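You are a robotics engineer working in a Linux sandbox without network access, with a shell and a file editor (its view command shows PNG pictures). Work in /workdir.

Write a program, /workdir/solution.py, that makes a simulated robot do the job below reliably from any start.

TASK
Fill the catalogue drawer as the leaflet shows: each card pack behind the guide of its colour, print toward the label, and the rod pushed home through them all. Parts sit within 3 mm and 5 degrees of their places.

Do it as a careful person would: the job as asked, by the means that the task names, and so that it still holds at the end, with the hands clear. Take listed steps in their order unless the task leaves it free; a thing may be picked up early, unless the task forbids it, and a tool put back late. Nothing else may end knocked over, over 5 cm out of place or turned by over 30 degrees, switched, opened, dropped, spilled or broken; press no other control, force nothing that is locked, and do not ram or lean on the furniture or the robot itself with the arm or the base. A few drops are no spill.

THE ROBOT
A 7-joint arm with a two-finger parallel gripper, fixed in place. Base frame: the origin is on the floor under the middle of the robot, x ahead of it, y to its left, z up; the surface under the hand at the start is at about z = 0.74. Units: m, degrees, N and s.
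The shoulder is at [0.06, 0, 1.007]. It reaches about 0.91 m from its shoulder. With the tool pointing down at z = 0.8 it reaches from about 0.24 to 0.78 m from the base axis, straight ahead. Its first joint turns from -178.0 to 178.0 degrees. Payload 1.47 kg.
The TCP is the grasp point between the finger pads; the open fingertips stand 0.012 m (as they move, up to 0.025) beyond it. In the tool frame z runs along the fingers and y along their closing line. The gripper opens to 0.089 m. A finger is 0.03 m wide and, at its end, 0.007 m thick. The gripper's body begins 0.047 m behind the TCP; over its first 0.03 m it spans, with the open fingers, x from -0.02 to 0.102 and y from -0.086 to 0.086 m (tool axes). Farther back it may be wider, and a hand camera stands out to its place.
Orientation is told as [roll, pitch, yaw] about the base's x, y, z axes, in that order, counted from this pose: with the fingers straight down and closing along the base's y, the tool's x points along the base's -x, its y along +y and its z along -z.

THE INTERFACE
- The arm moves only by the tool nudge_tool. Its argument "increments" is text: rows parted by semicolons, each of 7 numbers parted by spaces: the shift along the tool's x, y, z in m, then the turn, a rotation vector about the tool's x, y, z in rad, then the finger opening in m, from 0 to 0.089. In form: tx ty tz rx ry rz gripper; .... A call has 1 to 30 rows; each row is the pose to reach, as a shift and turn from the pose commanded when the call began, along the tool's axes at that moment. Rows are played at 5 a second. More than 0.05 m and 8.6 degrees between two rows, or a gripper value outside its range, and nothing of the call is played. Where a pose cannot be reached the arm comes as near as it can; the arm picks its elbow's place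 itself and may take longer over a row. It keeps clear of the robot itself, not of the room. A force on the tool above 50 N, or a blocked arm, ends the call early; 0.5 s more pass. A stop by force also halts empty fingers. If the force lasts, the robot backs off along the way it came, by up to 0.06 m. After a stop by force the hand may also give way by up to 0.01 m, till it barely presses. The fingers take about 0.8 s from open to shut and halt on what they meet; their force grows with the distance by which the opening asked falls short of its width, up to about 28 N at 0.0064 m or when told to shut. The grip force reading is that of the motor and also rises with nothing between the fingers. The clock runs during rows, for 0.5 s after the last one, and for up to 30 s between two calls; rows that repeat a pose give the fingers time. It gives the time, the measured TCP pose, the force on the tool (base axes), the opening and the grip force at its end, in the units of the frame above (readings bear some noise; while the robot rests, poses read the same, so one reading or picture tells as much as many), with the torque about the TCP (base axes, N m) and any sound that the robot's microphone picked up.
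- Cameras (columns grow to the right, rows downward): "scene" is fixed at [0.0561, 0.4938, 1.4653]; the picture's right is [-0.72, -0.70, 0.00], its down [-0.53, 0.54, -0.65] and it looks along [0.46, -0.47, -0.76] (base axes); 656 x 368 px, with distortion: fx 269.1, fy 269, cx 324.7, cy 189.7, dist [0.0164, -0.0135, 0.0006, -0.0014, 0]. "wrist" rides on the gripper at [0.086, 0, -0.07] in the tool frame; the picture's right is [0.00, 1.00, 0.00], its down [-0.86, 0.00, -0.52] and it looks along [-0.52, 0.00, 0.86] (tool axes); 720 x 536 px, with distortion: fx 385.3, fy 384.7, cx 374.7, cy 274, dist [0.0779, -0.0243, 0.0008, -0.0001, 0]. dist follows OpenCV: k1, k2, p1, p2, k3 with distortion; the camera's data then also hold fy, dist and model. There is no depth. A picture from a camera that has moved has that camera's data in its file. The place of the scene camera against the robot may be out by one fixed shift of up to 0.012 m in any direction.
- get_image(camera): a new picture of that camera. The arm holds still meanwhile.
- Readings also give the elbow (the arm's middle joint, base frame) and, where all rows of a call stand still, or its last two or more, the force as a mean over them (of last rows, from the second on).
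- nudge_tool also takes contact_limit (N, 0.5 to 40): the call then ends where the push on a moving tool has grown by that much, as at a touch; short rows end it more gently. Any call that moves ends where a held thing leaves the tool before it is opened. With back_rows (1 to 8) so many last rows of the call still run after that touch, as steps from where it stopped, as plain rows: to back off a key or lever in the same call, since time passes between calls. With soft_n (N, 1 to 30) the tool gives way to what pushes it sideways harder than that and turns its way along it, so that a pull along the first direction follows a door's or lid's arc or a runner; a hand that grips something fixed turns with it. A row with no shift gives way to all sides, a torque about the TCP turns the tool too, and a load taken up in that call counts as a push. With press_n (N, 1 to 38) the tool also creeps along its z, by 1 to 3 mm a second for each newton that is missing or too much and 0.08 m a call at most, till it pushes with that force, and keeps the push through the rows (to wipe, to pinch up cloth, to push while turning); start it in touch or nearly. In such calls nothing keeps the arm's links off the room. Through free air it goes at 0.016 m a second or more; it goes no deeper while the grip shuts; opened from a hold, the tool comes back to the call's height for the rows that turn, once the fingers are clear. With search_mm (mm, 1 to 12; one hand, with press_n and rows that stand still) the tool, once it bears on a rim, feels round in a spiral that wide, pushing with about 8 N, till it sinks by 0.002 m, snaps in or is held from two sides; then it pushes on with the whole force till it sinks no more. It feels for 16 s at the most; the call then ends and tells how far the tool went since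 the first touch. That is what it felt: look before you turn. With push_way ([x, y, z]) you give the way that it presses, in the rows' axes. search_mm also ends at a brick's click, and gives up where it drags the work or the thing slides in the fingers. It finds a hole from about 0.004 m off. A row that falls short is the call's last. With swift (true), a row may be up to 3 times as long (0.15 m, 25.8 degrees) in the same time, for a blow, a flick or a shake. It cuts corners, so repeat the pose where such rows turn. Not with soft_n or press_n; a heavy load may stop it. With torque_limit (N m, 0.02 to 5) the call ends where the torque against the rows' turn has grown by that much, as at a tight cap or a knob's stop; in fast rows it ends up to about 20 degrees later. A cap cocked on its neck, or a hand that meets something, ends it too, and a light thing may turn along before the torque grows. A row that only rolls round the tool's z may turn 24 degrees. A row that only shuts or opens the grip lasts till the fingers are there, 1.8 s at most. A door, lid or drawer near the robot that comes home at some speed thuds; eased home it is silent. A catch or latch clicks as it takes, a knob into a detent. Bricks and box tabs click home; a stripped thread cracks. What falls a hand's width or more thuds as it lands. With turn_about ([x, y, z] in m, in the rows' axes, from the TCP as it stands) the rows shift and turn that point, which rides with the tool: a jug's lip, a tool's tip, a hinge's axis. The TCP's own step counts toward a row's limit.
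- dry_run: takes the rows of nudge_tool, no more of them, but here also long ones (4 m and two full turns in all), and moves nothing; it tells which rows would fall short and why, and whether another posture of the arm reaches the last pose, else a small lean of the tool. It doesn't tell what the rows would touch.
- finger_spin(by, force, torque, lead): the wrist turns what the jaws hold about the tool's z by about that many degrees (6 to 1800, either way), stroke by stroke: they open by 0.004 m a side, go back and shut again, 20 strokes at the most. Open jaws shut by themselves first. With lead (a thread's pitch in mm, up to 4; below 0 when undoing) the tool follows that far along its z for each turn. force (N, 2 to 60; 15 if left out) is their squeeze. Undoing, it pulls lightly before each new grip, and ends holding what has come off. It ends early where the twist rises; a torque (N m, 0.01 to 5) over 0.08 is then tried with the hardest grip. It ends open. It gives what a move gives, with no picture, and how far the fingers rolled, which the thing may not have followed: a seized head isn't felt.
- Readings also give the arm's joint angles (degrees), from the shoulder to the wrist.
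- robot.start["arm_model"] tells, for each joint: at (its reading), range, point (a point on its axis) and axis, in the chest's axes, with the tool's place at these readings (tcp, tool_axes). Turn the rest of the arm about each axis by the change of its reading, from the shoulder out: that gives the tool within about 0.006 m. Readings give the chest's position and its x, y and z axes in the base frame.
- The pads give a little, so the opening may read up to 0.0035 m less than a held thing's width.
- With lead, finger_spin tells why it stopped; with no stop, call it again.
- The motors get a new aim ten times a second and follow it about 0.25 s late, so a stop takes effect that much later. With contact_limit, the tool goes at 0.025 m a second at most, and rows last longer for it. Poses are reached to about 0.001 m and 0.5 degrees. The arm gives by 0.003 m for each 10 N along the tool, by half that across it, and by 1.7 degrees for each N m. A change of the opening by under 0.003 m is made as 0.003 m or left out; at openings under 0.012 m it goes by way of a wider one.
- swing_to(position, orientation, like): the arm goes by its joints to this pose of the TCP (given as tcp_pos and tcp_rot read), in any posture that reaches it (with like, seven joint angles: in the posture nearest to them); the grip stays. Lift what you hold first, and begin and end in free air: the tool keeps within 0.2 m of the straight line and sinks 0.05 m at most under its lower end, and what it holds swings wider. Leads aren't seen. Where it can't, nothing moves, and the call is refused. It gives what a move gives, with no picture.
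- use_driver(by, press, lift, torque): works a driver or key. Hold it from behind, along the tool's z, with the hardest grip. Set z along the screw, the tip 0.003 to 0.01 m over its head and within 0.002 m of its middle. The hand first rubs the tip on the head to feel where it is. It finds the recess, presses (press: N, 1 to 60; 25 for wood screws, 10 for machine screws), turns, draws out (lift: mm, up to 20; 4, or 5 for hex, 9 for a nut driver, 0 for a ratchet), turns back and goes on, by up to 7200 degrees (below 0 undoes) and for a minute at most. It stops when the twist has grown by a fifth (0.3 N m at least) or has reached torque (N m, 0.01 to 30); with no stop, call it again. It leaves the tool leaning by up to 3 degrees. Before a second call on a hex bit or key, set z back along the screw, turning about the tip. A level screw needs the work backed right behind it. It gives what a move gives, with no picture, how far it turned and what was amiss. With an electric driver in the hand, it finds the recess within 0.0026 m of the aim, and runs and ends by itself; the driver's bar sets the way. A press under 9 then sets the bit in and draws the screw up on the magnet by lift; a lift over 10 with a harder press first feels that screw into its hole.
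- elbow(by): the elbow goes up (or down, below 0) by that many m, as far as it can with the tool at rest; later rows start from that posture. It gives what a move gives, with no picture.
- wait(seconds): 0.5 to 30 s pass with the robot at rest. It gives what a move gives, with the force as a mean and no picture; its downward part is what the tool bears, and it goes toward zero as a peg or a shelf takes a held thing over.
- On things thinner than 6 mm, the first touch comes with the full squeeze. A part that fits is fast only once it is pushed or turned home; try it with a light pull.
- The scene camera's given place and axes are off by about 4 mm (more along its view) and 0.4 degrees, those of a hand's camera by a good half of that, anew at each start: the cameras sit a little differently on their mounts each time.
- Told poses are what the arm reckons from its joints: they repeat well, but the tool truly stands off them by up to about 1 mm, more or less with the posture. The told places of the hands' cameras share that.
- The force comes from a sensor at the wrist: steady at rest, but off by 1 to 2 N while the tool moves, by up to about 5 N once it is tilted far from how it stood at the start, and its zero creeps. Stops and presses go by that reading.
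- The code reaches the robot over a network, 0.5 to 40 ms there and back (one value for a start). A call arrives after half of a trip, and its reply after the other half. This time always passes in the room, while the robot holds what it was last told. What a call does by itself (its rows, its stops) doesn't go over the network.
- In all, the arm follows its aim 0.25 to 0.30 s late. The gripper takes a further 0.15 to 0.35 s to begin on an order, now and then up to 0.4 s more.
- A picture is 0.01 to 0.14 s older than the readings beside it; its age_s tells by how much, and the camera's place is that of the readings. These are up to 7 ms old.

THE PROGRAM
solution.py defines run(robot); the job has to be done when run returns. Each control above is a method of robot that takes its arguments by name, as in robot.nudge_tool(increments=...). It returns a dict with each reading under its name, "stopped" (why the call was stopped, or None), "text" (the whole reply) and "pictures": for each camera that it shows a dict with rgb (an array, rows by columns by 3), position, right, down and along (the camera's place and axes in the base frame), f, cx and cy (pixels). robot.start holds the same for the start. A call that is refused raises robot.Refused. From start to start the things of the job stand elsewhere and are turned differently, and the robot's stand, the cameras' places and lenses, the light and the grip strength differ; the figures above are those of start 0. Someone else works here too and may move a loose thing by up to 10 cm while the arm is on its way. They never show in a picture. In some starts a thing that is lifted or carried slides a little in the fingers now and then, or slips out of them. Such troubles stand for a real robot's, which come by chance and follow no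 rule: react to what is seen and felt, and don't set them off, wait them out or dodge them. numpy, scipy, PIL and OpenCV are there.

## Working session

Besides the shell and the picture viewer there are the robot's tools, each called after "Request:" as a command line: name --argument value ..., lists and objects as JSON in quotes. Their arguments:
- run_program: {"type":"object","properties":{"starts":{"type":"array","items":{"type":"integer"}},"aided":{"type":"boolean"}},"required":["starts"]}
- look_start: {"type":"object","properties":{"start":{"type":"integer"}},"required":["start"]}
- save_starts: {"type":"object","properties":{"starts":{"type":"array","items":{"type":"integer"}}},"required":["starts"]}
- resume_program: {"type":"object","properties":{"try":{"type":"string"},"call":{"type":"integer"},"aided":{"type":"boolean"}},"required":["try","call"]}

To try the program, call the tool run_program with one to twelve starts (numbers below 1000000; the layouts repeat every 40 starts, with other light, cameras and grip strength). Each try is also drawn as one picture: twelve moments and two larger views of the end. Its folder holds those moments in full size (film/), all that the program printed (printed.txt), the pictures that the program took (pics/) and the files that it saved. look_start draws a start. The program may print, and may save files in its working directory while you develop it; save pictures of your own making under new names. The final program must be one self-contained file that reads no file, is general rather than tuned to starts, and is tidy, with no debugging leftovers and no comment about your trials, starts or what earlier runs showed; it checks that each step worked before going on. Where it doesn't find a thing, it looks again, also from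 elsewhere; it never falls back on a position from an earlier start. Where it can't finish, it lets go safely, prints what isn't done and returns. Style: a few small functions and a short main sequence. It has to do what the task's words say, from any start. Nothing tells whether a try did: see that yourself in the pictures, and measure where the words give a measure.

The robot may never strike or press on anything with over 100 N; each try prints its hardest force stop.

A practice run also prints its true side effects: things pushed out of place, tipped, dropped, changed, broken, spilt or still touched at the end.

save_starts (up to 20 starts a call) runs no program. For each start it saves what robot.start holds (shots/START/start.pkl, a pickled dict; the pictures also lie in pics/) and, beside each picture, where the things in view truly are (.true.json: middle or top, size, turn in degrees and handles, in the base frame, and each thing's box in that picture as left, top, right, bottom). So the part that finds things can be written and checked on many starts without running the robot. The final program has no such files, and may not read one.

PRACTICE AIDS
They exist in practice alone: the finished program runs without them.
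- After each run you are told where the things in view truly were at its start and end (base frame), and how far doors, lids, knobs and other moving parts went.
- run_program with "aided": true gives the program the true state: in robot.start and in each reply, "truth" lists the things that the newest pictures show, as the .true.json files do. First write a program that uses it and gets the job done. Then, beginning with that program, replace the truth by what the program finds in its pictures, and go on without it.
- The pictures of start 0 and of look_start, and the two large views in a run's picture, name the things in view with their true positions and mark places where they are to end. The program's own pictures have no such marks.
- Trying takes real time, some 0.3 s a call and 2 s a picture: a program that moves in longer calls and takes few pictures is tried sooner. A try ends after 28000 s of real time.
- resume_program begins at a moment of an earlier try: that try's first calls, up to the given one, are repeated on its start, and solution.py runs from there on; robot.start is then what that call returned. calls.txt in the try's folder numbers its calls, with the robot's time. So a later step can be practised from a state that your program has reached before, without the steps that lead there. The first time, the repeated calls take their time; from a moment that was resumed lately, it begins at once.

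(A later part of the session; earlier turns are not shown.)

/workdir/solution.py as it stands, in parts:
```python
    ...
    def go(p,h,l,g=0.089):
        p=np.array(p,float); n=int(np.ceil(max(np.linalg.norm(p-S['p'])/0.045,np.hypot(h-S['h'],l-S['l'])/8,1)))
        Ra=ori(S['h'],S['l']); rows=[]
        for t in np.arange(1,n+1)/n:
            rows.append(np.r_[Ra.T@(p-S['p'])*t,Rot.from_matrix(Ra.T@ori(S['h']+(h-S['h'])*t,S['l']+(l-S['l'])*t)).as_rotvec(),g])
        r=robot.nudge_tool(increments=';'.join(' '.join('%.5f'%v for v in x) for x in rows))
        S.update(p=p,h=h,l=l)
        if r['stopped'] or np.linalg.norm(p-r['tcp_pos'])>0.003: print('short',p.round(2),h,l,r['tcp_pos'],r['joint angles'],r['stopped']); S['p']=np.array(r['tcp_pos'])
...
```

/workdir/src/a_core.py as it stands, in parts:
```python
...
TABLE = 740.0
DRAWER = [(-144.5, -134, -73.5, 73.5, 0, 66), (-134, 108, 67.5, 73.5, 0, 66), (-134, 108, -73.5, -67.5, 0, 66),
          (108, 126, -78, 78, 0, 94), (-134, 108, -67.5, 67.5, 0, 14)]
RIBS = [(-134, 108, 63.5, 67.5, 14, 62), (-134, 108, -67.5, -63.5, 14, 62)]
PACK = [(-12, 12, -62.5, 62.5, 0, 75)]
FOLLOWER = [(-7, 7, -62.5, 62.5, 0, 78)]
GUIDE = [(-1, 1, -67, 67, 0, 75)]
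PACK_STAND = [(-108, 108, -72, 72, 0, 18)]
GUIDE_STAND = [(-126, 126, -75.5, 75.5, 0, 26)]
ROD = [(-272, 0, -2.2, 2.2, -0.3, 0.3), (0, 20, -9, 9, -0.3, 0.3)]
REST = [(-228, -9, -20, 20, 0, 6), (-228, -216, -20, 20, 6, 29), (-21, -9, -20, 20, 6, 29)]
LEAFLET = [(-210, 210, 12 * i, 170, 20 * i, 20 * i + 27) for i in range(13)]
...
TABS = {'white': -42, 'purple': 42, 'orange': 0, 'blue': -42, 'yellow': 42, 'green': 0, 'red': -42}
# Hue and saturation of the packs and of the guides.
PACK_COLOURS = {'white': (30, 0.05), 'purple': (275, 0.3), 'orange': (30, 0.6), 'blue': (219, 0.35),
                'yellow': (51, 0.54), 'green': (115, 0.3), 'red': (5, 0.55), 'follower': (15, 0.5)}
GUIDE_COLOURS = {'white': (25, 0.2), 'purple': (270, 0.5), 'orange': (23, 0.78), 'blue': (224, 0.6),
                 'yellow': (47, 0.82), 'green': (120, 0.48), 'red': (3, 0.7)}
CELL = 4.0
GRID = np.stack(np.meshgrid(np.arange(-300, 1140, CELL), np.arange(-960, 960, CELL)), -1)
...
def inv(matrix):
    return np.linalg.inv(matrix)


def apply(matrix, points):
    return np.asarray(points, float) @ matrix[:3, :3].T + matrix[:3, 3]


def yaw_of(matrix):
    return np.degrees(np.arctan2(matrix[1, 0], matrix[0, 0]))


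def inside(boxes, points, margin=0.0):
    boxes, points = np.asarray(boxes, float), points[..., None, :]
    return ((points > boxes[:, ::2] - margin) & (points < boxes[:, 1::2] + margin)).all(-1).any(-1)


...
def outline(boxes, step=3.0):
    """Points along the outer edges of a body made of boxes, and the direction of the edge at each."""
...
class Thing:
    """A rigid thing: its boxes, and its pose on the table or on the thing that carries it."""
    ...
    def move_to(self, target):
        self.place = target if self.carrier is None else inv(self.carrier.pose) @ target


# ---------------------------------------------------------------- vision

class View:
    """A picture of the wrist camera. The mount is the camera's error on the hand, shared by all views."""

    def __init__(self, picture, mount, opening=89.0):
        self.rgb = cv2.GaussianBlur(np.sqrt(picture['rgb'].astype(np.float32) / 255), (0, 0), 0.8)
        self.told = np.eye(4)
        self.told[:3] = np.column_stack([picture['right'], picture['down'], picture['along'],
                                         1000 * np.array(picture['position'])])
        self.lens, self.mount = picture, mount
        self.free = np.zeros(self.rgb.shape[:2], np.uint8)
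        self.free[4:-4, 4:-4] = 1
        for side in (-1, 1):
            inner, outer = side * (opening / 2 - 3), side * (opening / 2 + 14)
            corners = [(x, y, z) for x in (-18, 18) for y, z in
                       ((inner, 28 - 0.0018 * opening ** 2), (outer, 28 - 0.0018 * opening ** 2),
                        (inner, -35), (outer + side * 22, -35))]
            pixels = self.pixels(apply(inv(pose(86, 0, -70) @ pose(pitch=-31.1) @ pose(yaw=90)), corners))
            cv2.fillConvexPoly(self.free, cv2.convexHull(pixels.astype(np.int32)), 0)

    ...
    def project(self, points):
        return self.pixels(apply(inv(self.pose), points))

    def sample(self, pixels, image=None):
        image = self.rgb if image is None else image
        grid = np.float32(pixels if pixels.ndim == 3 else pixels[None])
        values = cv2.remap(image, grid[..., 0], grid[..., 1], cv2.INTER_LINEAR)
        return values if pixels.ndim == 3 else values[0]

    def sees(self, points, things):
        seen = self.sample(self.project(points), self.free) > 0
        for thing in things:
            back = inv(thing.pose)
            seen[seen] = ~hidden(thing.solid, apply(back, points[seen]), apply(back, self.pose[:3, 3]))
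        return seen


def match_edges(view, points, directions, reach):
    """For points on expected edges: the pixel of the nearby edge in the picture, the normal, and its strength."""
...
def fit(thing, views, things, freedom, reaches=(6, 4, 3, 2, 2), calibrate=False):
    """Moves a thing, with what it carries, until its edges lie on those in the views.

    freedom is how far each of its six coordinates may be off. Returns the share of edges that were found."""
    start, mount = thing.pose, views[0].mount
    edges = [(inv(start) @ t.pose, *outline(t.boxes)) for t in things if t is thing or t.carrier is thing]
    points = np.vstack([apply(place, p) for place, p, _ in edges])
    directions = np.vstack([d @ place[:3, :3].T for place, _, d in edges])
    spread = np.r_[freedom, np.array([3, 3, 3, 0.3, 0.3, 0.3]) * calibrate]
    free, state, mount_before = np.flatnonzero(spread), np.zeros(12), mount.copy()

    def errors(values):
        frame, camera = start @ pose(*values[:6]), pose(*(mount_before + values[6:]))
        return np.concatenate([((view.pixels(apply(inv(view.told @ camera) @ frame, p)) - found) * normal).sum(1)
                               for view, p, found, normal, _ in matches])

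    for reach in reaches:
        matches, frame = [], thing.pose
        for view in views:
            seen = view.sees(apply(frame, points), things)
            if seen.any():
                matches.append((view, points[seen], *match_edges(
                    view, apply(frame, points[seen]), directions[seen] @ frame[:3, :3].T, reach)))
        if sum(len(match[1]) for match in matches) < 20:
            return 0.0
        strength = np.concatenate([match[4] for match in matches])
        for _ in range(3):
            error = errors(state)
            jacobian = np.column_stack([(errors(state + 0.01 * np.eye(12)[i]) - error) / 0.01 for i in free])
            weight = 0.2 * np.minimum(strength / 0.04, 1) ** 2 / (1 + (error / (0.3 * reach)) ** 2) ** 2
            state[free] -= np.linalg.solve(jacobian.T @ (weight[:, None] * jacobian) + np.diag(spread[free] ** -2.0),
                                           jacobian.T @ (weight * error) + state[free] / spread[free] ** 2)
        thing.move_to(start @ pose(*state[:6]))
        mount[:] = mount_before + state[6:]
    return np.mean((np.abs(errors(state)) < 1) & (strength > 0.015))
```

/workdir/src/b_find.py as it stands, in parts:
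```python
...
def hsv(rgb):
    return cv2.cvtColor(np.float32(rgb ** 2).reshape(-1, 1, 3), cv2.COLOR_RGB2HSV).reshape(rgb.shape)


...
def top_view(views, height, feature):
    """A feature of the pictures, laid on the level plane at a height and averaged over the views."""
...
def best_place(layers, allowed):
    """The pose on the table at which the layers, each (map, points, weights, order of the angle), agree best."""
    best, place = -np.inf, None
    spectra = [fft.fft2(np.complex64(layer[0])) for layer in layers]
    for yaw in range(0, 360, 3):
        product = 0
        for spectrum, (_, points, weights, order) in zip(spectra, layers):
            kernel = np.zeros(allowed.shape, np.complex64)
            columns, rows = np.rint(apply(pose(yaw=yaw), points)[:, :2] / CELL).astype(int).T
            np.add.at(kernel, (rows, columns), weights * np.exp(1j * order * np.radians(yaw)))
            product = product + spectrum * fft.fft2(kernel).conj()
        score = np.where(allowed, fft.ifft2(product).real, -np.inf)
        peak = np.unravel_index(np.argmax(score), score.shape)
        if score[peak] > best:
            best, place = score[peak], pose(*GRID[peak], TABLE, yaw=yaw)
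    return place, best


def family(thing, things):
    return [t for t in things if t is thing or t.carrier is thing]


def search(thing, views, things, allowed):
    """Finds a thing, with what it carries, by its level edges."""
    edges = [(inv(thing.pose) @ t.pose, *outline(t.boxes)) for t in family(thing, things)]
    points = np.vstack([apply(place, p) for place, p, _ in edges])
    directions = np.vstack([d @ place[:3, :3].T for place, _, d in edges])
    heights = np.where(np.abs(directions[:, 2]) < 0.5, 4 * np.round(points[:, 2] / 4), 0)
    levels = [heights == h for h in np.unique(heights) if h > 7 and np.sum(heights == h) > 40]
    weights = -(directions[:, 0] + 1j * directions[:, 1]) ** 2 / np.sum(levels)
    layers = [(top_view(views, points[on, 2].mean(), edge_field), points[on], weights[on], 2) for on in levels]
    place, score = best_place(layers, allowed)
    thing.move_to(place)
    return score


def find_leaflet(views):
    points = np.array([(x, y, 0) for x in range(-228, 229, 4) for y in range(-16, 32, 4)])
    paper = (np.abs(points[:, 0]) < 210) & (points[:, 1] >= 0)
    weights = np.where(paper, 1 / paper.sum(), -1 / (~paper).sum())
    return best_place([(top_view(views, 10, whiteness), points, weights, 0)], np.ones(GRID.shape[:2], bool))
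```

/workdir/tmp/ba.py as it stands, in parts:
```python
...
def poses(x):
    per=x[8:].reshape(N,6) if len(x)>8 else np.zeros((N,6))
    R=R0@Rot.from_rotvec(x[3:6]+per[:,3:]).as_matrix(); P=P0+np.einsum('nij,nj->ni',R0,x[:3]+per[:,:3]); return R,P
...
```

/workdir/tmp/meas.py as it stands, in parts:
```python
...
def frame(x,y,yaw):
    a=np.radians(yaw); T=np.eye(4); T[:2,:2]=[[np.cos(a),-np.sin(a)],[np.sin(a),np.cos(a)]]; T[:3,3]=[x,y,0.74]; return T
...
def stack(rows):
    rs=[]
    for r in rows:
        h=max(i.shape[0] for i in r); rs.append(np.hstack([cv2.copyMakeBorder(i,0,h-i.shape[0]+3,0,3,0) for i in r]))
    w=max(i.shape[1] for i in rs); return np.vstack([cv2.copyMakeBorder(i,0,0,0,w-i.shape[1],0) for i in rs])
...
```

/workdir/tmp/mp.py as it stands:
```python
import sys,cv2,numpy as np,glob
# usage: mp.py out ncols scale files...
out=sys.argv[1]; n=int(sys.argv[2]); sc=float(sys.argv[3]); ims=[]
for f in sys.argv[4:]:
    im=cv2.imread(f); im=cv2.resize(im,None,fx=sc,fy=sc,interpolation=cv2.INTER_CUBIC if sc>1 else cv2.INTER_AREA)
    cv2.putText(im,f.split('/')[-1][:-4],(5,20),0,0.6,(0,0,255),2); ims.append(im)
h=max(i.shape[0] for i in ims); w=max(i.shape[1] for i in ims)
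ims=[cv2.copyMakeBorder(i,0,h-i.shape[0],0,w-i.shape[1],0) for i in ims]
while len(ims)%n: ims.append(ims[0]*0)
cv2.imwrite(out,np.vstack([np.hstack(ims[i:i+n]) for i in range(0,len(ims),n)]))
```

View /workdir/tmp/a.png

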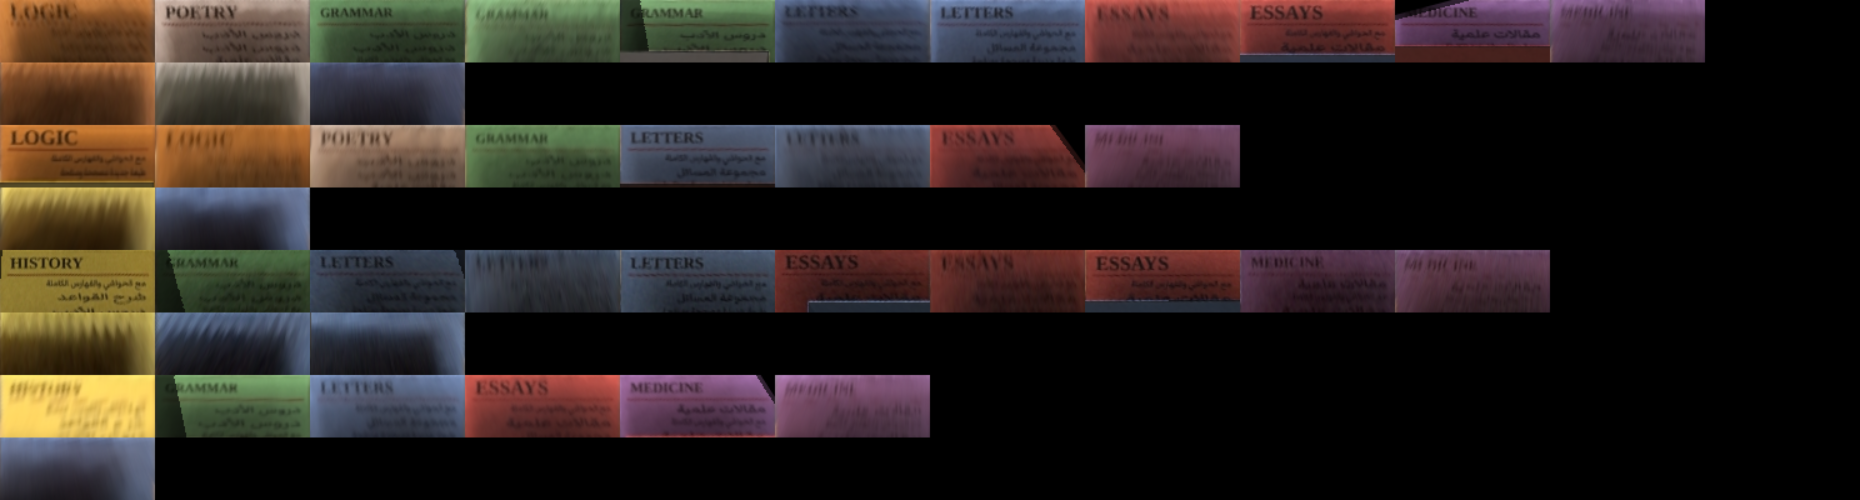

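```bash
cd /workdir/src; python - <<'EOF'
s=open('a_core.py').read()
s=s.replace("""def inside(boxes""","""def wrap(angle):
    return (angle + 180) % 360 - 180


def azimuth(matrix):
    return np.degrees(np.arctan2(matrix[1, 3], matrix[0, 3]))


def lattice(xs, ys, zs):
    return np.stack(np.meshgrid(xs, ys, zs, indexing='ij'), -1).astype(float)


def inside(boxes""",1)
s=s.replace("""    edges = [(inv(start) @ t.pose, *outline(t.boxes)) for t in things if t is thing or t.carrier is thing]
    points = np.vstack([apply(place, p) for place, p, _ in edges])
    directions = np.vstack([d @ place[:3, :3].T for place, _, d in edges])
""","""    points, directions = thing.edges(things)
""")
s=s.replace("""        self.place = target if self.carrier is None else inv(self.carrier.pose) @ target
""","""        self.place = target if self.carrier is None else inv(self.carrier.pose) @ target

    def load(self, things):
        return [thing for thing in things if thing.carrier is self]

    def edges(self, things):
        \"\"\"The outline of the thing and of what it carries.\"\"\"
        pieces = [(np.eye(4), *outline(self.boxes))] + [(t.place, *outline(t.boxes)) for t in self.load(things)]
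        return (np.vstack([apply(place, points) for place, points, _ in pieces]),
                np.vstack([directions @ place[:3, :3].T for place, _, directions in pieces]))
""")
s=s.replace("""                matches.append((view, points[seen], *match_edges(
                    view, apply(frame, points[seen]), directions[seen] @ frame[:3, :3].T, reach)))
""","""                matches.append((view, points[seen], *match_edges(
                    view, apply(frame, points[seen]), directions[seen] @ frame[:3, :3].T, reach)))
                lengthwise.append(np.abs(directions[seen, 0]) > 0.5)
""").replace("matches, frame = [], thing.pose","matches, lengthwise, frame = [], [], thing.pose")
s=s.replace("""    return np.mean((np.abs(errors(state)) < 1) & (strength > 0.015))
""","""    good, lengthwise = (np.abs(errors(state)) < 1.2) & (strength > 0.012), np.concatenate(lengthwise)
    return min((good[group].sum() + 5) / (group.sum() + 10) for group in (lengthwise, ~lengthwise))
""")
s=s.replace("""# Hue and saturation of the packs and of the guides.
PACK_COLOURS = {'white': (30, 0.05), 'purple': (275, 0.3), 'orange': (30, 0.6), 'blue': (219, 0.35),
                'yellow': (51, 0.54), 'green': (115, 0.3), 'red': (5, 0.55), 'follower': (15, 0.5)}
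GUIDE_COLOURS = {'white': (25, 0.2), 'purple': (270, 0.5), 'orange': (23, 0.78), 'blue': (224, 0.6),
                 'yellow': (47, 0.82), 'green': (120, 0.48), 'red': (3, 0.7)}
""","""# Hue, saturation and value of each part.
PACKS = {'white pack': (35, 0.06, 0.9), 'purple pack': (280, 0.29, 0.7), 'orange pack': (30, 0.58, 0.9),
         'blue pack': (218, 0.33, 0.77), 'yellow pack': (51, 0.52, 0.9), 'green pack': (112, 0.29, 0.7),
         'red pack': (7, 0.56, 0.8), 'follower': (16, 0.53, 0.44)}
GUIDES = {'white guide': (25, 0.2, 0.58), 'purple guide': (271, 0.5, 0.34), 'orange guide': (22, 0.79, 0.58),
          'blue guide': (225, 0.56, 0.39), 'yellow guide': (45, 0.82, 0.68), 'green guide': (118, 0.48, 0.27),
          'red guide': (5, 0.65, 0.46)}
ON_TABLE = (5, 5, 0, 0, 0, 3)
""")
s=s.replace("""CELL = 4.0""","""CAMERA = (86, 0, -70, 31.1, 0, 90)
CELL = 4.0""")
s=s.replace("apply(inv(pose(86, 0, -70) @ pose(pitch=-31.1) @ pose(yaw=90)), corners)","apply(inv(pose(*CAMERA)), corners)")
s=s.replace("CAMERA = (86, 0, -70, 31.1, 0, 90)","CAMERA = (86, 0, -70, -31.1, 0, 90)")
open('a_core.py','w').write(s)
import a_core as A, numpy as np
print(A.pose(*A.CAMERA).round(2))
s=open('b_find.py').read()
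a=s.index('def family'); b=s.index("    heights = np.where")
s=s[:a]+'''def search(thing, views, things, allowed):
    """Finds a thing, with what it carries, by its level edges."""
    points, directions = thing.edges(things)
'''+s[b:]
s=s.replace("""    place, score = best_place(layers, allowed)
    thing.move_to(place)
    return score
""","""    thing.move_to(best_place(layers, allowed))
    return fit(thing, views, things, ON_TABLE, reaches=(8, 6, 4, 3, 2))
""").replace("    return place, best\n","    return place\n")
s=s[:s.index('def find_leaflet')]+'''def near(place, radius):
    return np.linalg.norm(GRID - place[:2, 3], axis=2) < radius


def find_leaflet(views, allowed):
    points = lattice(range(-228, 229, 4), range(-16, 32, 4), 0).reshape(-1, 3)
    paper = (np.abs(points[:, 0]) < 210) & (points[:, 1] >= 0)
    weights = np.where(paper, 1 / paper.sum(), -1 / (~paper).sum())
    return best_place([(top_view(views, 10, whiteness), points, weights, 0)], allowed)


def colour_errors(part, views, things, palette):
    """How far the colour of a part is from each colour of the palette."""
    box = part.boxes[0]
    patch = lattice((-1.2, 1.2), range(-56, 57, 8), (64, 68, 72)) if box[1] < 2 else \\
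        lattice((-3, 0, 3), range(-56, 57, 8), box[5] + 0.1)
    points = apply(part.pose, patch.reshape(-1, 3))
    samples = [view.sample(view.project(points))[view.sees(points, things)] for view in views]
    if sum(map(len, samples)) < 10:
        return np.ones(len(palette))
    hue, saturation, value = np.vstack([hsv(np.median(np.vstack(samples), axis=0)), *palette.values()]).T
    chroma = np.sqrt(saturation) * np.exp(1j * np.radians(hue)) * np.minimum(saturation / 0.2, 1)
    return np.hypot(np.abs(chroma[1:] - chroma[0]), 0.4 * (value[1:] - value[0]))


def print_contrast(pack, side, views, things):
    """How strongly a title stands out on one face of a pack, in each view that shows the face well."""
    patch = lattice(12.2 * side, side * np.arange(-54, -10), np.arange(53, 74))[0]
    points, contrasts = apply(pack.pose, patch), []
    for view in views:
        eye = apply(inv(pack.pose), view.pose[:3, 3]) - (0, 0, 60)
        if side * eye[0] > 0.3 * np.linalg.norm(eye) and view.sees(points.reshape(-1, 3), things).all():
            face = view.sample(view.project(points)).mean(2)
            ink = np.minimum(face[:, :4].max(1), face[:, -4:].max(1)) - face[:, 6:-6].mean(1)
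            contrasts.append(ink.mean() / face.mean())
    return contrasts


def name_parts(parts, views, things, palette):
    """Gives each part the name and shape that go with its colour. Returns the worst colour error."""
    errors = np.array([colour_errors(part, views, things, palette) for part in parts])
    rows, columns = linear_sum_assignment(errors)
    for part, column in zip(parts, columns):
        part.name = list(palette)[column]
        if part.name == 'follower':
            part.boxes = part.solid = FOLLOWER
    return errors[rows, columns].max()


def face_packs(stand, views, things):
    """Turns the packs of a stand so that their x axes point out of the printed faces."""
    packs = [part for part in stand.load(things) if part.name != 'follower']
    front, back = (np.median([c for pack in packs for c in print_contrast(pack, side, views, things)] or [0.02])
                   for side in (1, -1))
    log('print', round(front, 3), round(back, 3))  # dbg
    for pack in packs:
        pack.place = pack.place @ pose(yaw=180 * (back > front))


def face_guides(stand, views, things):
    """Adds the tabs, and turns each guide so that its tab is on the side that the leaflet shows."""
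    for guide in stand.load(things):
        middle = TABS[guide.name.split()[0]]
        tab = [(-1, 1, middle - 22.5, middle + 22.5, 75, 94)]
        scores = [fit(Thing('tab', tab, guide.pose @ pose(yaw=turn)), views, [], (1, 1, 0, 0, 0, 0), reaches=(3, 2))
                  for turn in (0, 180)]
        log('tab', guide.name, np.round(scores, 2))  # dbg
        guide.boxes = guide.solid = GUIDE + tab
        guide.place = guide.place @ pose(yaw=180 * np.argmax(scores))
'''
open('b_find.py','w').write(s)
EOF
cat > c_arm.py <<'EOF'
from b_find import *


# ---------------------------------------------------------------- the arm

class Failed(Exception):
    """A step that didn't work."""


def fingertips(x, y, z, heading, lean):
    """The tool's pose with the fingertips at a point, the camera toward the heading, and the fingers leaning that way."""
    return pose(x, y, z, 0, 180 + lean, 180 + heading) @ pose(z=-25)


def heading_of(tool):
    """The tool's heading, counted so that the last joint stays within its range."""
    return azimuth(tool) + wrap(np.degrees(np.arctan2(tool[0, 1], -tool[1, 1])) - azimuth(tool))


def between(start, end, step):
    """Poses along the straight way from one pose of the tool to another."""
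    first, last = heading_of(start), heading_of(end)
    rest = [Rotation.from_matrix((pose(yaw=-h) @ p)[:3, :3]) for h, p in ((first, start), (last, end))]
    turn, shift = (rest[1] * rest[0].inv()).as_rotvec(), (end - start)[:3, 3]
    count = int(max(np.linalg.norm(shift) / step, (abs(last - first) + np.degrees(np.linalg.norm(turn))) / 8)) + 1
    path = []
    for share in np.arange(1, count + 1) / count:
        path.append(pose(*start[:3, 3] + share * shift, yaw=first + share * (last - first)))
        path[-1][:3, :3] = path[-1][:3, :3] @ (Rotation.from_rotvec(share * turn) * rest[0]).as_matrix()
    return path


def raised(tool, height):
    """The same pose, lifted until the fingertips are at least that high over the table."""
    return pose(z=max(TABLE + height - apply(tool, (0, 0, 25))[2], 0)) @ tool


class Arm:
    def __init__(self, robot):
        self.robot, self.state, self.mount = robot, robot.start, np.zeros(6)
        self.aim, self.opening = self.pose, 89.0
        self.model = {key: np.array(value, float) for key, value in robot.start['arm_model'].items()}

    @property
    def pose(self):
        return pose(*1000 * np.array(self.state['tcp_pos']), *self.state['tcp_rot']) @ pose(pitch=180)

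    @property
    def width(self):
        return 1000 * self.state['width']

    def forward(self, angles):
        """The tool's place and axes at these joint angles, and a point and the axis of each joint."""
        turns = Rotation.from_rotvec(self.model['axis'] * (angles - self.model['at'])[:, None], degrees=True)
        turn, shift, points, axes = np.eye(3), np.array(self.state['chest position']), [], []
        for joint, point, axis in zip(turns.as_matrix(), self.model['point'], self.model['axis']):
            points.append(turn @ point + shift)
            axes.append(turn @ axis)
            turn, shift = turn @ joint, shift + turn @ (point - joint @ point)
        return turn @ self.model['tcp'] + shift, turn @ self.model['tool_axes'].T, np.array(points), np.array(axes)

    def reaches(self, tool):
        """Tells whether the arm reaches a pose with something to spare."""
        goal = apply(pose(yaw=azimuth(tool)), (8, 0, 0)) + tool[:3, 3]
        angles = np.array([azimuth(tool), 10, 0, 110, 0, 70, azimuth(tool) - heading_of(tool)])
        for _ in range(30):
            place, turn, points, axes = self.forward(angles)
            error = np.r_[goal / 1000 - place, 0.3 * Rotation.from_matrix(tool[:3, :3] @ turn.T).as_rotvec()]
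            if np.linalg.norm(error) < 0.001:
                return True
            jacobian = np.vstack([np.cross(axes, place - points).T, 0.3 * axes.T])
            change = np.degrees(jacobian.T @ np.linalg.solve(jacobian @ jacobian.T + 1e-4 * np.eye(6), error))
            angles = np.clip(angles + change * min(1, 25 / np.abs(change).max()), *(self.model['range'] + (7, -7)).T)
        return False

    def play(self, path, **options):
        """Follows a list of poses. Returns False if the arm was stopped or fell short."""
        for first in range(0, len(path), 30):
            steps = [inv(self.aim) @ tool for tool in path[first:first + 30]]
            rows = [(*step[:3, 3] / 1000, *Rotation.from_matrix(step[:3, :3]).as_rotvec(), self.opening / 1000)
                    for step in steps]
            self.state = self.robot.nudge_tool(
                increments=';'.join(' '.join(f'{value:.6f}' for value in row) for row in rows), **options)
            self.aim = self.aim @ steps[-1]
            if self.state['stopped'] or np.linalg.norm((self.aim - self.pose)[:3, 3]) > 8:
                log('stop', self.state['stopped'], (self.aim - self.pose)[:3, 3], self.state['force'], self.state['joint angles'])  # dbg
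                self.aim = self.pose
                return False
        return True

    def move(self, *goals, step=40, **options):
        legs = zip((self.aim,) + goals, goals)
        return self.play([tool for start, end in legs for tool in between(start, end, step)], **options)

    def travel(self, goal, height=200):
        """Goes to a pose in free air by way of a safe height."""
        if not self.move(raised(self.aim, height), raised(goal, height), goal):
            raise Failed('the arm could not get there')
        drift = (self.pose - self.aim)[:3, 3]
        if np.linalg.norm(drift) > 1.2:
            self.aim = pose(*0.7 * drift) @ self.aim

    def grip(self, opening):
        self.opening = opening
        self.play([self.aim] * 3)

    def picture(self):
        return View(self.robot.get_image(camera='wrist')['pictures']['wrist'], self.mount, self.width)

    def look(self, point, heading=None, distance=330):
        """Takes a picture of a point from above."""
        heading = azimuth(pose(*point)) if heading is None else heading
        for lean in (28, 20, 10, 0, 40, 50):
            camera = pose(*point, 0, 180 + lean, 180 + heading) @ pose(0, 0, 0, *CAMERA[3:]) @ pose(z=-distance)
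            if self.reaches(camera @ inv(pose(*CAMERA))):
                self.opening = 89.0
                self.travel(camera @ inv(pose(*CAMERA)))
                return [self.picture()]
        return []
EOF
cat > d_job.py <<'EOF'
from c_arm import *

# Points on the hand, without the fingers, in the tool's frame.
HAND = np.vstack([lattice(np.linspace(-20, 20, 3), np.linspace(-70, 70, 9), (-47, -77)).reshape(-1, 3),
                  lattice(np.linspace(20, 104, 7), np.linspace(-45, 45, 7), (-47, -90)).reshape(-1, 3),
                  lattice((-48, 48), (-48, 0, 48), (-110, -150, -200)).reshape(-1, 3)])


# ---------------------------------------------------------------- finding things

class Desk:
    """What is known about the things on the table."""

    def __init__(self):
        self.drawer = Thing('drawer', DRAWER, pose(), unseen=RIBS)
        self.rest = Thing('rod rest', REST, pose())
        self.rod = Thing('rod', ROD, pose(z=32), self.rest)
        self.leaflet = Thing('leaflet', LEAFLET, pose())
        self.stands, self.things = [], [self.drawer, self.rest, self.rod]
        for name, base, part, count, pitch in [('guide stand', GUIDE_STAND, GUIDE, 7, 36)] + \
                2 * [('pack stand', PACK_STAND, PACK, 4, 56)]:
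            stand = Thing(name, base, pose())
            self.stands.append(stand)
            self.things += [stand] + [Thing('part', part, pose(pitch * (slot - (count - 1) / 2), 0, 6), stand)
                                      for slot in range(count)]

    def part(self, name):
        return next(thing for thing in self.things if thing.name == name)

    def clear(self, tool, margin=3):
        """Tells whether the hand's body is clear of everything at this pose."""
        points = apply(tool, HAND)
        return points[:, 2].min() > TABLE + 10 and \
            not any(inside(thing.solid, apply(inv(thing.pose), points), margin).any() for thing in self.things)


def sweep(arm, azimuths, radius):
    if azimuth(arm.pose) > np.mean(azimuths):
        azimuths = azimuths[::-1]
    return [view for angle in azimuths
            for view in arm.look(apply(pose(yaw=angle), (radius, 0, TABLE)), distance=520)]


def close_views(arm, thing):
    """Pictures of a thing from both its ends, and for the drawer with the hand turned both ways."""
    views = []
    for side in (-1, 1):
        point = apply(thing.pose, (side * {'pack stand': 110, 'guide stand': 70}.get(thing.name, 0), 0, 60))
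        views += arm.look(point, azimuth(thing.pose) + side * 65 * (thing.name == 'drawer'), distance=300)
    return views


def survey(arm, views):
    """Finds everything in the views and in closer ones. Returns None if something isn't found."""
    desk, free = Desk(), np.ones(GRID.shape[:2], bool)
    for thing in [desk.drawer, *desk.stands, desk.rest]:
        family = [thing] + thing.load(desk.things)
        quality = search(thing, views, family, free)
        if thing is not desk.rest:
            close = close_views(arm, thing)
            views += close
            search(thing, views, family, free & near(thing.pose, 150))
            fit(thing, views, family, ON_TABLE, reaches=(8, 6, 4, 3, 2, 2), calibrate=thing is desk.drawer)
            quality = fit(thing, close, family, ON_TABLE) if close else 0
        log(thing.name, round(quality, 2), thing.pose[:2, 3], round(yaw_of(thing.pose), 1), arm.mount)  # dbg
        if quality < 0.4:
            return None
        free &= ~near(thing.pose, 100)
    guide_stand, *pack_stands = desk.stands
    worst = max(name_parts(guide_stand.load(desk.things), views, desk.things, GUIDES),
                name_parts([p for stand in pack_stands for p in stand.load(desk.things)], views, desk.things, PACKS))
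    log('colours', worst, [t.name for t in desk.things if t.carrier])  # dbg
    if worst > 0.35:
        return None
    face_guides(guide_stand, views, desk.things)
    for stand in pack_stands:
        face_packs(stand, views, desk.things)
    desk.leaflet.move_to(find_leaflet(views, near(desk.drawer.pose, 380)))
    log('leaflet', desk.leaflet.pose[:2, 3], yaw_of(desk.leaflet.pose))  # dbg
    desk.things.append(desk.leaflet)
    return desk


def find_everything(arm):
    views = [arm.picture()]
    arm.travel(fingertips(*arm.pose[:2, 3], TABLE + 330, azimuth(arm.pose), 0), height=330)
    arm.robot.elbow(by=0.2)
    for azimuths, radius in (((-50, -25, 0, 25, 50), 600), ((-85, -62, -37, -12, 12, 37, 62, 85), 680),
                             ((-75, -50, -25, 0, 25, 50, 75), 520)):
        views += sweep(arm, azimuths, radius)
        desk = survey(arm, views)
        if desk:
            return desk
        views = []
    raise Failed('the things of the job were not found')
EOF
cat > e_main.py <<'EOF'
from d_job import *


def run(robot):
    arm = Arm(robot)
    desk = find_everything(arm)
    import pickle; pickle.dump((arm.mount, [(t.name, t.boxes, t.pose, t.carrier and desk.things.index(t.carrier)) for t in desk.things]), open('desk.pkl', 'wb'))  # dbg
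    log('time', arm.state['time_s'])  # dbg
EOF
cat >> a_core.py <<'EOF'
np.set_printoptions(precision=1, suppress=True, linewidth=200)  # dbg
def log(*a): print(*a)  # dbg
EOF
cat > build.py <<'EOF'
import sys,re
final='final' in sys.argv
extra=[a for a in sys.argv[1:] if a.endswith('.py')]
out=''
import glob
for f in sorted(glob.glob('/workdir/src/[a-y]_*.py'))+extra:
    s=open(f).read()
    s=re.sub(r'^from [a-z]_\w+ import \*\n','',s,flags=re.M)
    out+=s.strip('\n')+'\n\n\n'
if final: out=''.join(l for l in out.splitlines(True) if not l.rstrip().endswith('# dbg'))
out=re.sub(r'\n{4,}','\n\n\n',out).rstrip('\n')+'\n'
open('/workdir/solution.py','w').write(out); compile(out,'solution','exec'); print(len(out.splitlines()),'lines')
EOF
python build.py
```

```text
[[  0.    -0.86  -0.52  86.  ]
 [  1.     0.     0.     0.  ]
 [  0.    -0.52   0.86 -70.  ]
 [  0.     0.     0.     1.  ]]
575 lines
```

Request:
run_program --starts '[0]'

```text
start 0: the program ran to its end; ended at 50 s after 29 calls; force stops 0; side effects: none; picture: runs/009_start0/film.png
truly, at the start (base frame, m): catalogue drawer middle [0.497, -0.048, 0.787], turned -79.0 degrees; guide card middle [0.443, -0.403, 0.793], turned -83.0 degrees; card pack middle [0.532, 0.324, 0.783], turned -85.0 degrees; guide card middle [0.456, -0.51, 0.793], turned -83.0 degrees; card pack middle [0.33, 0.364, 0.783], turned -88.0 degrees; guide card middle [0.43, -0.295, 0.793], turned -83.0 degrees; card pack middle [0.337, 0.196, 0.783], turned -88.0 degrees; guide card middle [0.447, -0.438, 0.793], turned -83.0 degrees; card pack middle [0.537, 0.268, 0.783], turned -85.0 degrees; guide card middle [0.434, -0.331, 0.793], turned -83.0 degrees; card pack middle [0.334, 0.252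, 0.783], turned -88.0 degrees; guide card middle [0.451, -0.474, 0.793], turned -83.0 degrees; card pack middle [0.527, 0.379, 0.783], turned -85.0 degrees; guide card middle [0.439, -0.367, 0.793], turned -83.0 degrees; card pack middle [0.332, 0.308, 0.783], turned -88.0 degrees; follower block middle [0.543, 0.212, 0.785], turned -85.0 degrees
truly, at the end (base frame, m): catalogue drawer middle [0.497, -0.048, 0.787], turned -79.0 degrees; guide card middle [0.443, -0.403, 0.793], turned -83.0 degrees; card pack middle [0.532, 0.324, 0.783], turned -85.0 degrees; card pack middle [0.33, 0.364, 0.783], turned -88.0 degrees; guide card middle [0.43, -0.295, 0.793], turned -83.0 degrees; card pack middle [0.337, 0.196, 0.783], turned -88.0 degrees; guide card middle [0.447, -0.438, 0.793], turned -83.0 degrees; card pack middle [0.537, 0.268, 0.783], turned -85.0 degrees; guide card middle [0.434, -0.331, 0.793], turned -83.0 degrees; card pack middle [0.334, 0.252, 0.783], turned -88.0 degrees; card pack middle [0.527, 0.379, 0.783], turned -85.0 degrees; guide card middle [0.439, -0.367, 0.793], turned -83.0 degrees; card pack middle [0.332, 0.308, 0.783], turned -88.0 degrees; follower block middle [0.543, 0.212, 0.785], turned -85.0 degrees; card rod middle [0.355, -0.075, 0.77], turned -89.0 degrees; sorting board middle [0.333, 0.28, 0.749], turned -88.0 degrees
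drawer 0.9 [497.3 -48.1] -79.3 [ 1.5 -3.4  3.4  0.3 -0.  -0.2]
guide stand 0.77 [ 443. -403.] 96.7 [ 1.5 -3.4  3.4  0.3 -0.  -0.2]
pack stand 0.81 [534.9 295.7] 95.4 [ 1.5 -3.4  3.4  0.3 -0.  -0.2]
pack stand 0.94 [333.2 280.2] 92.4 [ 1.5 -3.4  3.4  0.3 -0.  -0.2]
rod rest 0.59 [ 355.8 -200.7] -89.2 [ 1.5 -3.4  3.4  0.3 -0.  -0.2]
colours 0.15718130446794332 ['rod', 'green guide', 'purple guide', 'blue guide', 'red guide', 'white guide', 'orange guide', 'yellow guide', 'follower', 'blue pack', 'red pack', 'purple pack', 'yellow pack', 'orange pack', 'white pack', 'green pack']
tab green guide [0.4 0.4]
tab purple guide [0.4 0.5]
tab blue guide [0.2 0.6]
tab red guide [0.2 0.6]
tab white guide [0.4 0.5]
tab orange guide [0.5 0.5]
tab yellow guide [0.2 0.6]
print -0.148 0.008
print -0.152 0.016
leaflet [ 632. -132.] -87.0
time 50.4
```

```bash
cd /workdir/src; python - <<'EOF'
s=open('b_find.py').read()
s=s.replace("ink = np.minimum(face[:, :4].max(1), face[:, -4:].max(1)) - face[:, 6:-6].mean(1)","ink = (face[:, :4].max(1) + face[:, -4:].max(1)) / 2 - face[:, 6:-6].mean(1)")
a=s.index("        tab = [(-1, 1, middle"); b=s.index("        guide.place = guide.place @ pose(yaw=180 * np.argmax")
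s=s[:a]+'''        rim = [(-1, 1, middle - 22.5, middle + 22.5, 93.5, 94)]
        scores = [fit(Thing('tab', rim, guide.pose @ pose(yaw=turn)), views, [], (1, 0, 0, 0, 0, 0), reaches=(3, 2))
                  for turn in (0, 180)]
        log('tab', guide.name, np.round(scores, 2).tolist())  # dbg
        guide.boxes = guide.solid = GUIDE + [(*rim[0][:4], 75, 94)]
'''+s[b:]
open('b_find.py','w').write(s)
s=open('a_core.py').read()
s=s.replace("""    return min((good[group].sum() + 5) / (group.sum() + 10) for group in (lengthwise, ~lengthwise))
""","""    return min((good[group].sum() + 10 * good.mean()) / (group.sum() + 10) for group in (lengthwise, ~lengthwise))
""")
open('a_core.py','w').write(s)
s=open('d_job.py').read()
a=s.index("    def clear(self"); b=s.index("def sweep")
s=s[:a]+'''    def clear(self, tool, opening, but=None):
        """Tells whether the hand is clear of everything at this pose."""
        fingers = [lattice((-half, 0, half), side * (opening / 2 + np.arange(0, thick + 1, 3.5)), z).reshape(-1, 3)
                   for side in (-1, 1) for z, half, thick in FINGER]
        body, fingers = apply(tool, HAND), apply(tool, np.vstack(fingers))
        for thing in self.things:
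            back = inv(thing.pose)
            if inside(thing.solid, apply(back, body), 5).any() or \\
                    thing is not but and inside(thing.solid, apply(back, fingers), 1.5).any():
                return False
        return body[:, 2].min() > TABLE + 10


'''+s[b:]
s=s.replace("""

# ---------------------------------------------------------------- finding things""","""# Sections of a finger: place along the tool, half width, thickness.
FINGER = [(25, 9, 7), (16, 12, 7), (7, 15, 14), (-5, 15, 14), (-18, 15, 14), (-32, 15, 14)]


# ---------------------------------------------------------------- finding things""",1)
open('d_job.py','w').write(s)
EOF
cat > e_parts.py <<'EOF'
from d_job import *


# ---------------------------------------------------------------- guides and packs

def place_of(name):
    """Where a part belongs, in the drawer's frame."""
    if name == 'follower':
        return pose(-126.5, 0, 14)
    colour, kind = name.split()
    return pose(-90.5 + 32 * list(TABS).index(colour) - 16 * (kind == 'pack'), 0, 14)


def plan_grip(arm, desk, part):
    """The best pose of the tool on a part, and how far above its place the part has to be let go."""
    thickness, top = 2 * part.boxes[0][1], part.boxes[0][5]
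    target = desk.drawer.pose @ place_of(part.name)
    depths = (11,) if 'pack' in part.name else (28, 20, 12)
    options = [(side, lean, y, depth) for side in (1, -1) for lean in range(-30, 51, 10)
               for y in (0, -20, 20, -38, 38, -44, 44) for depth in depths]

    def effort(option):
        side, lean, y, depth = option
        turns = [abs(heading_of(p) - azimuth(p)) for p in
                 (place @ fingertips(0, 0, 0, 90 * side, 0) for place in (part.pose, target))]
        return abs(lean - 4) + abs(y) / 2 - depth / 2 + max(max(turns) - 90, 0) / 2

    for side, lean, y, depth in sorted(options, key=effort):
        grip = fingertips(0, y, top - depth, 90 * side, lean)
        lift = next((z for z in (0, *range(12, 23)) if desk.clear(pose(z=z) @ target @ grip, thickness + 6, part)), None)
        if lift is not None and desk.clear(part.pose @ grip, thickness + 14, part) and \
                all(arm.reaches(pose(z=z) @ place @ grip) for place in (part.pose, target) for z in (0, 140)):
            log(part.name, 'grip', side, lean, y, depth, 'lift', lift)  # dbg
            return grip, lift
    raise Failed(f'the {part.name} is out of reach')


def pick(arm, desk, part):
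    thickness = 2 * part.boxes[0][1]
    grip, lift = plan_grip(arm, desk, part)
    arm.opening = 89.0
    arm.travel(raised(part.pose @ grip, 170))
    view = arm.picture()
    before = part.pose
    q1 = fit(part.carrier, [view], desk.things, ON_TABLE)
    q2 = fit(part, [view], desk.things, (1.5, 1.5, 0.5, 0, 1, 1), reaches=(4, 3, 2))
    log(' seen', round(q1, 2), round(q2, 2), (inv(before) @ part.pose)[:3, 3])  # dbg
    upright = pose(*apply(part.pose, (0, 0, 60)), yaw=yaw_of(part.pose)) @ pose(z=-60)
    upright[2, 3] = TABLE + 6
    arm.opening = thickness + 14
    above = raised(upright @ grip, 110)
    arm.move(above, step=8)
    arm.move(upright @ grip, step=5, contact_limit=5)
    e = (inv(upright) @ arm.pose - grip)[:3, 3]
    arm.grip(0)
    held = inv(arm.pose) @ upright
    log(' gripped', e, arm.width, arm.state['gripper_force'], arm.state['force'])  # dbg
    arm.move(pose(z=30) @ arm.aim, step=8)
    return held, lift


def put(arm, desk, part, held, lift):
    thickness = 2 * part.boxes[0][1]
    place = place_of(part.name)
    hand = Thing('hand', [], arm.pose)
    part.carrier, part.place = hand, held
    arm.travel(desk.drawer.pose @ pose(z=104) @ place @ inv(held))
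    hand.place = arm.pose
    view = arm.picture()
    before = desk.drawer.pose
    q1 = fit(desk.drawer, [view], desk.things, ON_TABLE)
    q2 = fit(part, [view], desk.things, (1, 3, 1, 1, 0.5, 0.5), reaches=(12, 8, 4, 3))
    d = inv(held) @ part.place
    log(' hover', round(q1, 2), (inv(before) @ desk.drawer.pose)[:2, 3], round(q2, 2), d[:3, 3], Rotation.from_matrix(d[:3, :3]).as_euler('xyz', True), arm.width, arm.state['force'])  # dbg

    def at(y, z, roll=0.0, pivot=0.0):
        return desk.drawer.pose @ pose(place[0, 3], y + pivot, z, roll) @ pose(y=-pivot) @ inv(held)

    def where():  # dbg
        m = inv(desk.drawer.pose @ place) @ arm.pose @ held  # dbg
        return m[:3, 3], Rotation.from_matrix(m[:3, :3]).as_euler('xyz', True), arm.state['force']  # dbg

    if 'guide' in part.name:
        arm.move(at(-3, 72, -4, 67), step=10)
        log(' over', *where())  # dbg
        ok = arm.move(at(-3, 59, -4, 67), at(0.5, 59, -4, 67), step=2, contact_limit=6)
        log(' corner', *where())  # dbg
        ok = ok and arm.move(at(0.5, 54, -3, 67), at(0, 48), step=2, contact_limit=6)
        log(' in', *where())  # dbg
        ok = ok and arm.move(at(0, 14 + lift + 0.5), step=4, contact_limit=6)
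    else:
        arm.move(at(0, 112 if 'pack' in part.name else 72), step=10)
        log(' over', *where())  # dbg
        ok = arm.move(at(0, 14 + lift + 0.5), step=4, contact_limit=4)
    log(' down', ok, *where())  # dbg
    if not ok:
        arm.picture()
        raise Failed('no')
    arm.grip(thickness + 6)
    arm.move(raised(arm.aim, 125), step=15)
    part.carrier, part.place = desk.drawer, place
    arm.opening = 89.0
    arm.move(raised(arm.aim, 190), step=12)
    view = arm.picture()
    before = desk.drawer.pose
    q1 = fit(desk.drawer, [view], desk.things, ON_TABLE)
    q2 = fit(part, [view], desk.things, (3, 2, 3, 1, 1, 1))
    d = inv(place) @ part.place
    log(' placed', round(q1, 2), (inv(before) @ desk.drawer.pose)[:2, 3], round(q2, 2), d[:3, 3], Rotation.from_matrix(d[:3, :3]).as_euler('xyz', True))  # dbg
EOF
rm e_main.py; cat > m_main.py <<'EOF'
from e_parts import *


def run(robot):
    arm = Arm(robot)
    desk = find_everything(arm)
    for name in ['follower'] + [f'{colour} {kind}' for colour in TABS for kind in ('guide', 'pack')]:
        part = desk.part(name)
        put(arm, desk, part, *pick(arm, desk, part))
    log('time', arm.state['time_s'])  # dbg
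EOF
python build.py
```

```text
693 lines
```

Request:
run_program --starts '[0]'

```text
start 0: the program crashed; ended at 207 s after 114 calls; force stops 0; side effects: cc guide4 is still touched; picture: runs/010_start0/film.png
truly, at the start (base frame, m): catalogue drawer middle [0.497, -0.048, 0.787], turned -79.0 degrees; guide card middle [0.443, -0.403, 0.793], turned -83.0 degrees; card pack middle [0.532, 0.324, 0.783], turned -85.0 degrees; guide card middle [0.456, -0.51, 0.793], turned -83.0 degrees; card pack middle [0.33, 0.364, 0.783], turned -88.0 degrees; guide card middle [0.43, -0.295, 0.793], turned -83.0 degrees; card pack middle [0.337, 0.196, 0.783], turned -88.0 degrees; guide card middle [0.447, -0.438, 0.793], turned -83.0 degrees; card pack middle [0.537, 0.268, 0.783], turned -85.0 degrees; guide card middle [0.434, -0.331, 0.793], turned -83.0 degrees; card pack middle [0.334, 0.252, 0.783], turned -88.0 degrees; guide card middle [0.451, -0.474, 0.793], turned -83.0 degrees; card pack middle [0.527, 0.379, 0.783], turned -85.0 degrees; guide card middle [0.439, -0.367, 0.793], turned -83.0 degrees; card pack middle [0.332, 0.308, 0.783], turned -88.0 degrees; follower block middle [0.543, 0.212, 0.785], turned -85.0 degrees
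truly, at the end (base frame, m): catalogue drawer middle [0.498, -0.048, 0.787], turned -79.0 degrees; guide card middle [0.443, -0.402, 0.793], turned -83.0 degrees; card pack middle [0.532, 0.324, 0.783], turned -85.0 degrees; guide card middle [0.456, -0.509, 0.793], turned -83.0 degrees; card pack middle [0.33, 0.364, 0.783], turned -88.0 degrees; guide card middle [0.43, -0.295, 0.793], turned -83.0 degrees; card pack middle [0.337, 0.196, 0.783], turned -88.0 degrees; guide card middle [0.447, -0.438, 0.793], turned -83.0 degrees; card pack middle [0.537, 0.268, 0.783], turned -85.0 degrees; guide card middle [0.493, -0.022, 0.855], turned -79.0 degrees; card pack middle [0.334, 0.252, 0.783], turned -88.0 degrees; guide card middle [0.487, 0.009, 0.801], turned -79.0 degrees; card pack middle [0.484, 0.026, 0.791], turned -79.0 degrees; guide card middle [0.48, 0.04, 0.801], turned -79.0 degrees; card pack middle [0.478, 0.057, 0.791], turned -79.0 degrees; follower block middle [0.473, 0.076, 0.793], turned 101.0 degrees
.7, 0.4]
 placed 0.74 [0.2 0.4] 1.0 [ 0.2 -0.5  0.8] [ 0.2 -0.2  0. ]
white pack grip 1 0 0 11 lift 17
 seen 0.78 1.0 [ 0.3 -0.3 -0. ]
 gripped [ 0.  -0.3  0.5] 23.900000000000002 28.2 [0.4, 0.0, 0.1]
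 hover 0.76 [-0.4 -0.2] 0.96 [-0.4  0.1  0.5] [0.2 0.3 0.1] 23.900000000000002 [0.1, 0.0, -1.6]
 over [ 0.2 -0.2 98.5] [-0.  0. -0.] [0.1, 0.1, -1.7]
 down True [ 0.3 -0.4 17.4] [-0.  0. -0.] [0.1, 0.2, -1.4]
 placed 0.78 [ 0.1 -0. ] 1.0 [-0.4  0.  -0.1] [0.1 0.3 0.1]
purple guide grip 1 0 0 28 lift 0
 seen 0.58 0.82 [-0.5  0.2  0. ]
 gripped [-0.8 -0.  -0.4] 2.1 24.1 [0.3, -1.1, -0.1]
 hover 0.79 [ 0.1 -0.1] 0.75 [-0.1  2.1  0. ] [-0.3  0.1 -0.1] 2.1 [0.1, 0.2, -0.2]
 over [-0.2 -3.1 61.4] [-4.1  0.1  0. ] [0.1, 0.2, 0.0]
 corner [ 0.2 -0.  49.3] [-4.1  0.1  0. ] [0.1, 0.3, -0.1]
 in [ 0.1  0.3 33.5] [0.  0.1 0. ] [0.6, -0.7, -0.2]
 down True [ 0.4 -0.4 -0. ] [-0.1  0.1 -0.1] [0.5, 0.2, 0.0]
 placed 0.78 [-0.2 -0.1] 0.77 [0.3 0.4 0.3] [-0.1 -0.1 -0.1]
purple pack grip 1 0 0 11 lift 14
 seen 0.69 0.98 [ 0.2 -0.5 -0. ]
 gripped [ 0.5  0.3 -0.6] 23.900000000000002 27.8 [0.6, 0.1, 0.0]
 hover 0.76 [-0.2  0.4] 0.87 [-0.2  0.2  0.3] [0.1 0.4 0.1] 23.900000000000002 [0.0, -0.1, -1.6]
 over [-0.1 -0.7 97.7] [-0.2  0.2 -0.1] [0.1, 0.2, -1.3]
 down True [-0.3 -0.1 13.7] [-0.1  0.2 -0.1] [0.1, 0.1, -1.5]
 placed 0.68 [0.  0.1] 0.99 [-0.3 -0.1 -0. ] [-0.1 -0.1  0. ]
orange guide grip 1 0 0 28 lift 0
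 seen 0.69 0.67 [0.4 0.4 0. ]
 gripped [0.3 0.3 0.2] 2.1 24.3 [-0.1, 0.2, -0.2]
 hover 0.66 [-0.2 -0.4] 0.72 [-0.3  0.8  0.1] [ 0.   0.2 -0.2] 2.1 [0.3, -0.1, -0.3]
 over [ 0.5 -2.7 62.7] [-4.  0.  0.] [0.5, 0.1, 0.0]
stop stopped in row 7: the force on the tool changed by as much as was asked; the commanded pose now lies on the row's line, as far along as the tool got [ 3.1  0.8 -4. ] [-0.1, 0.1, 0.1] [46.3, 4.6, -49.4, 127.9, 3.4, 53.2, -15.9]
 corner [ 0.2 -2.6 53.7] [-4.  0.  0.] [-0.1, 0.1, 0.1]
 in [ 0.2 -2.6 53.7] [-4.  0.  0.] [-0.1, 0.1, 0.1]
 down False [ 0.2 -2.6 53.7] [-4.  0.  0.] [-0.1, 0.1, 0.1]
Traceback (most recent call last):
  File "solution.py", line 692, in run
    put(arm, desk, part, *pick(arm, desk, part))
    ~~~^^^^^^^^^^^^^^^^^^^^^^^^^^^^^^^^^^^^^^^^^
  File "solution.py", line 673, in put
    raise Failed('no')
<run_path>.Failed: no
```

```bash
cd /workdir; head -32 runs/010_start0/printed.txt | tail -26; python tmp/mp.py tmp/a.png 3 0.9 $(ls runs/010_start0/pics/*_wrist.png | tail -9); tail -5 runs/010_start0/calls.txt | cut -c1-300
```

```text
tab green guide [0.63, 0.63]
tab purple guide [0.33, 0.65]
tab blue guide [0.2, 0.62]
tab red guide [0.13, 0.68]
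tab white guide [0.26, 0.73]
tab orange guide [0.66, 0.66]
tab yellow guide [0.23, 0.76]
print 0.015 0.094
print 0.007 0.097
leaflet [ 632. -132.] -87.0
follower grip 1 0 0 28 lift 12
 seen 0.69 0.94 [-0.6  0.5 -0. ]
 gripped [-0.4 -0.2  0.3] 14.1 27.6 [-0.4, 0.1, 0.0]
 hover 0.78 [0.6 0. ] 0.7 [-0.3 -1.3 -0.2] [ 0.1 -0.1  0. ] 14.1 [0.1, -0.1, -0.9]
 over [ 0.6 -0.3 58.3] [ 0.1  0.1 -0.1] [0.2, 0.0, -0.8]
 down True [-0.1  0.1 12.9] [0.1 0.1 0. ] [0.3, 0.2, -0.7]
 placed 0.84 [-0.5 -0. ] 0.74 [-0.3  0.6  1.3] [-0.1  0.1 -0. ]
white guide grip 1 0 0 28 lift 0
 seen 0.62 0.9 [ 0.  -0.2  0. ]
 gripped [ 0.5 -0.5 -0.2] 2.1 24.6 [0.2, 2.0, 0.0]
 hover 0.76 [0.2 0. ] 0.89 [-0.6  0.4  0.1] [ 0.   0.1 -0.2] 2.1 [0.2, -0.2, -0.3]
 over [ 0.1 -3.2 62.7] [-3.9  0.  -0.2] [0.4, 0.0, -0.1]
 corner [ 0.2 -0.3 49.9] [-3.9  0.  -0. ] [-0.1, -0.1, 0.1]
 in [ 0.6  0.  34.6] [ 0.1 -0.  -0.1] [0.9, -1.2, -0.1]
 down True [ 0.2 -0.6  0.5] [-0.  0. -0.] [0.8, -1.7, 0.4]
 placed 0.74 [0.2 0.4] 1.0 [ 0.2 -0.5  0.8] [ 0.2 -0.2  0. ]
110 203.2 s nudge_tool
111 203.2 s get_image
112 204.8 s nudge_tool
113 206.8 s nudge_tool
114 206.8 s get_image
```

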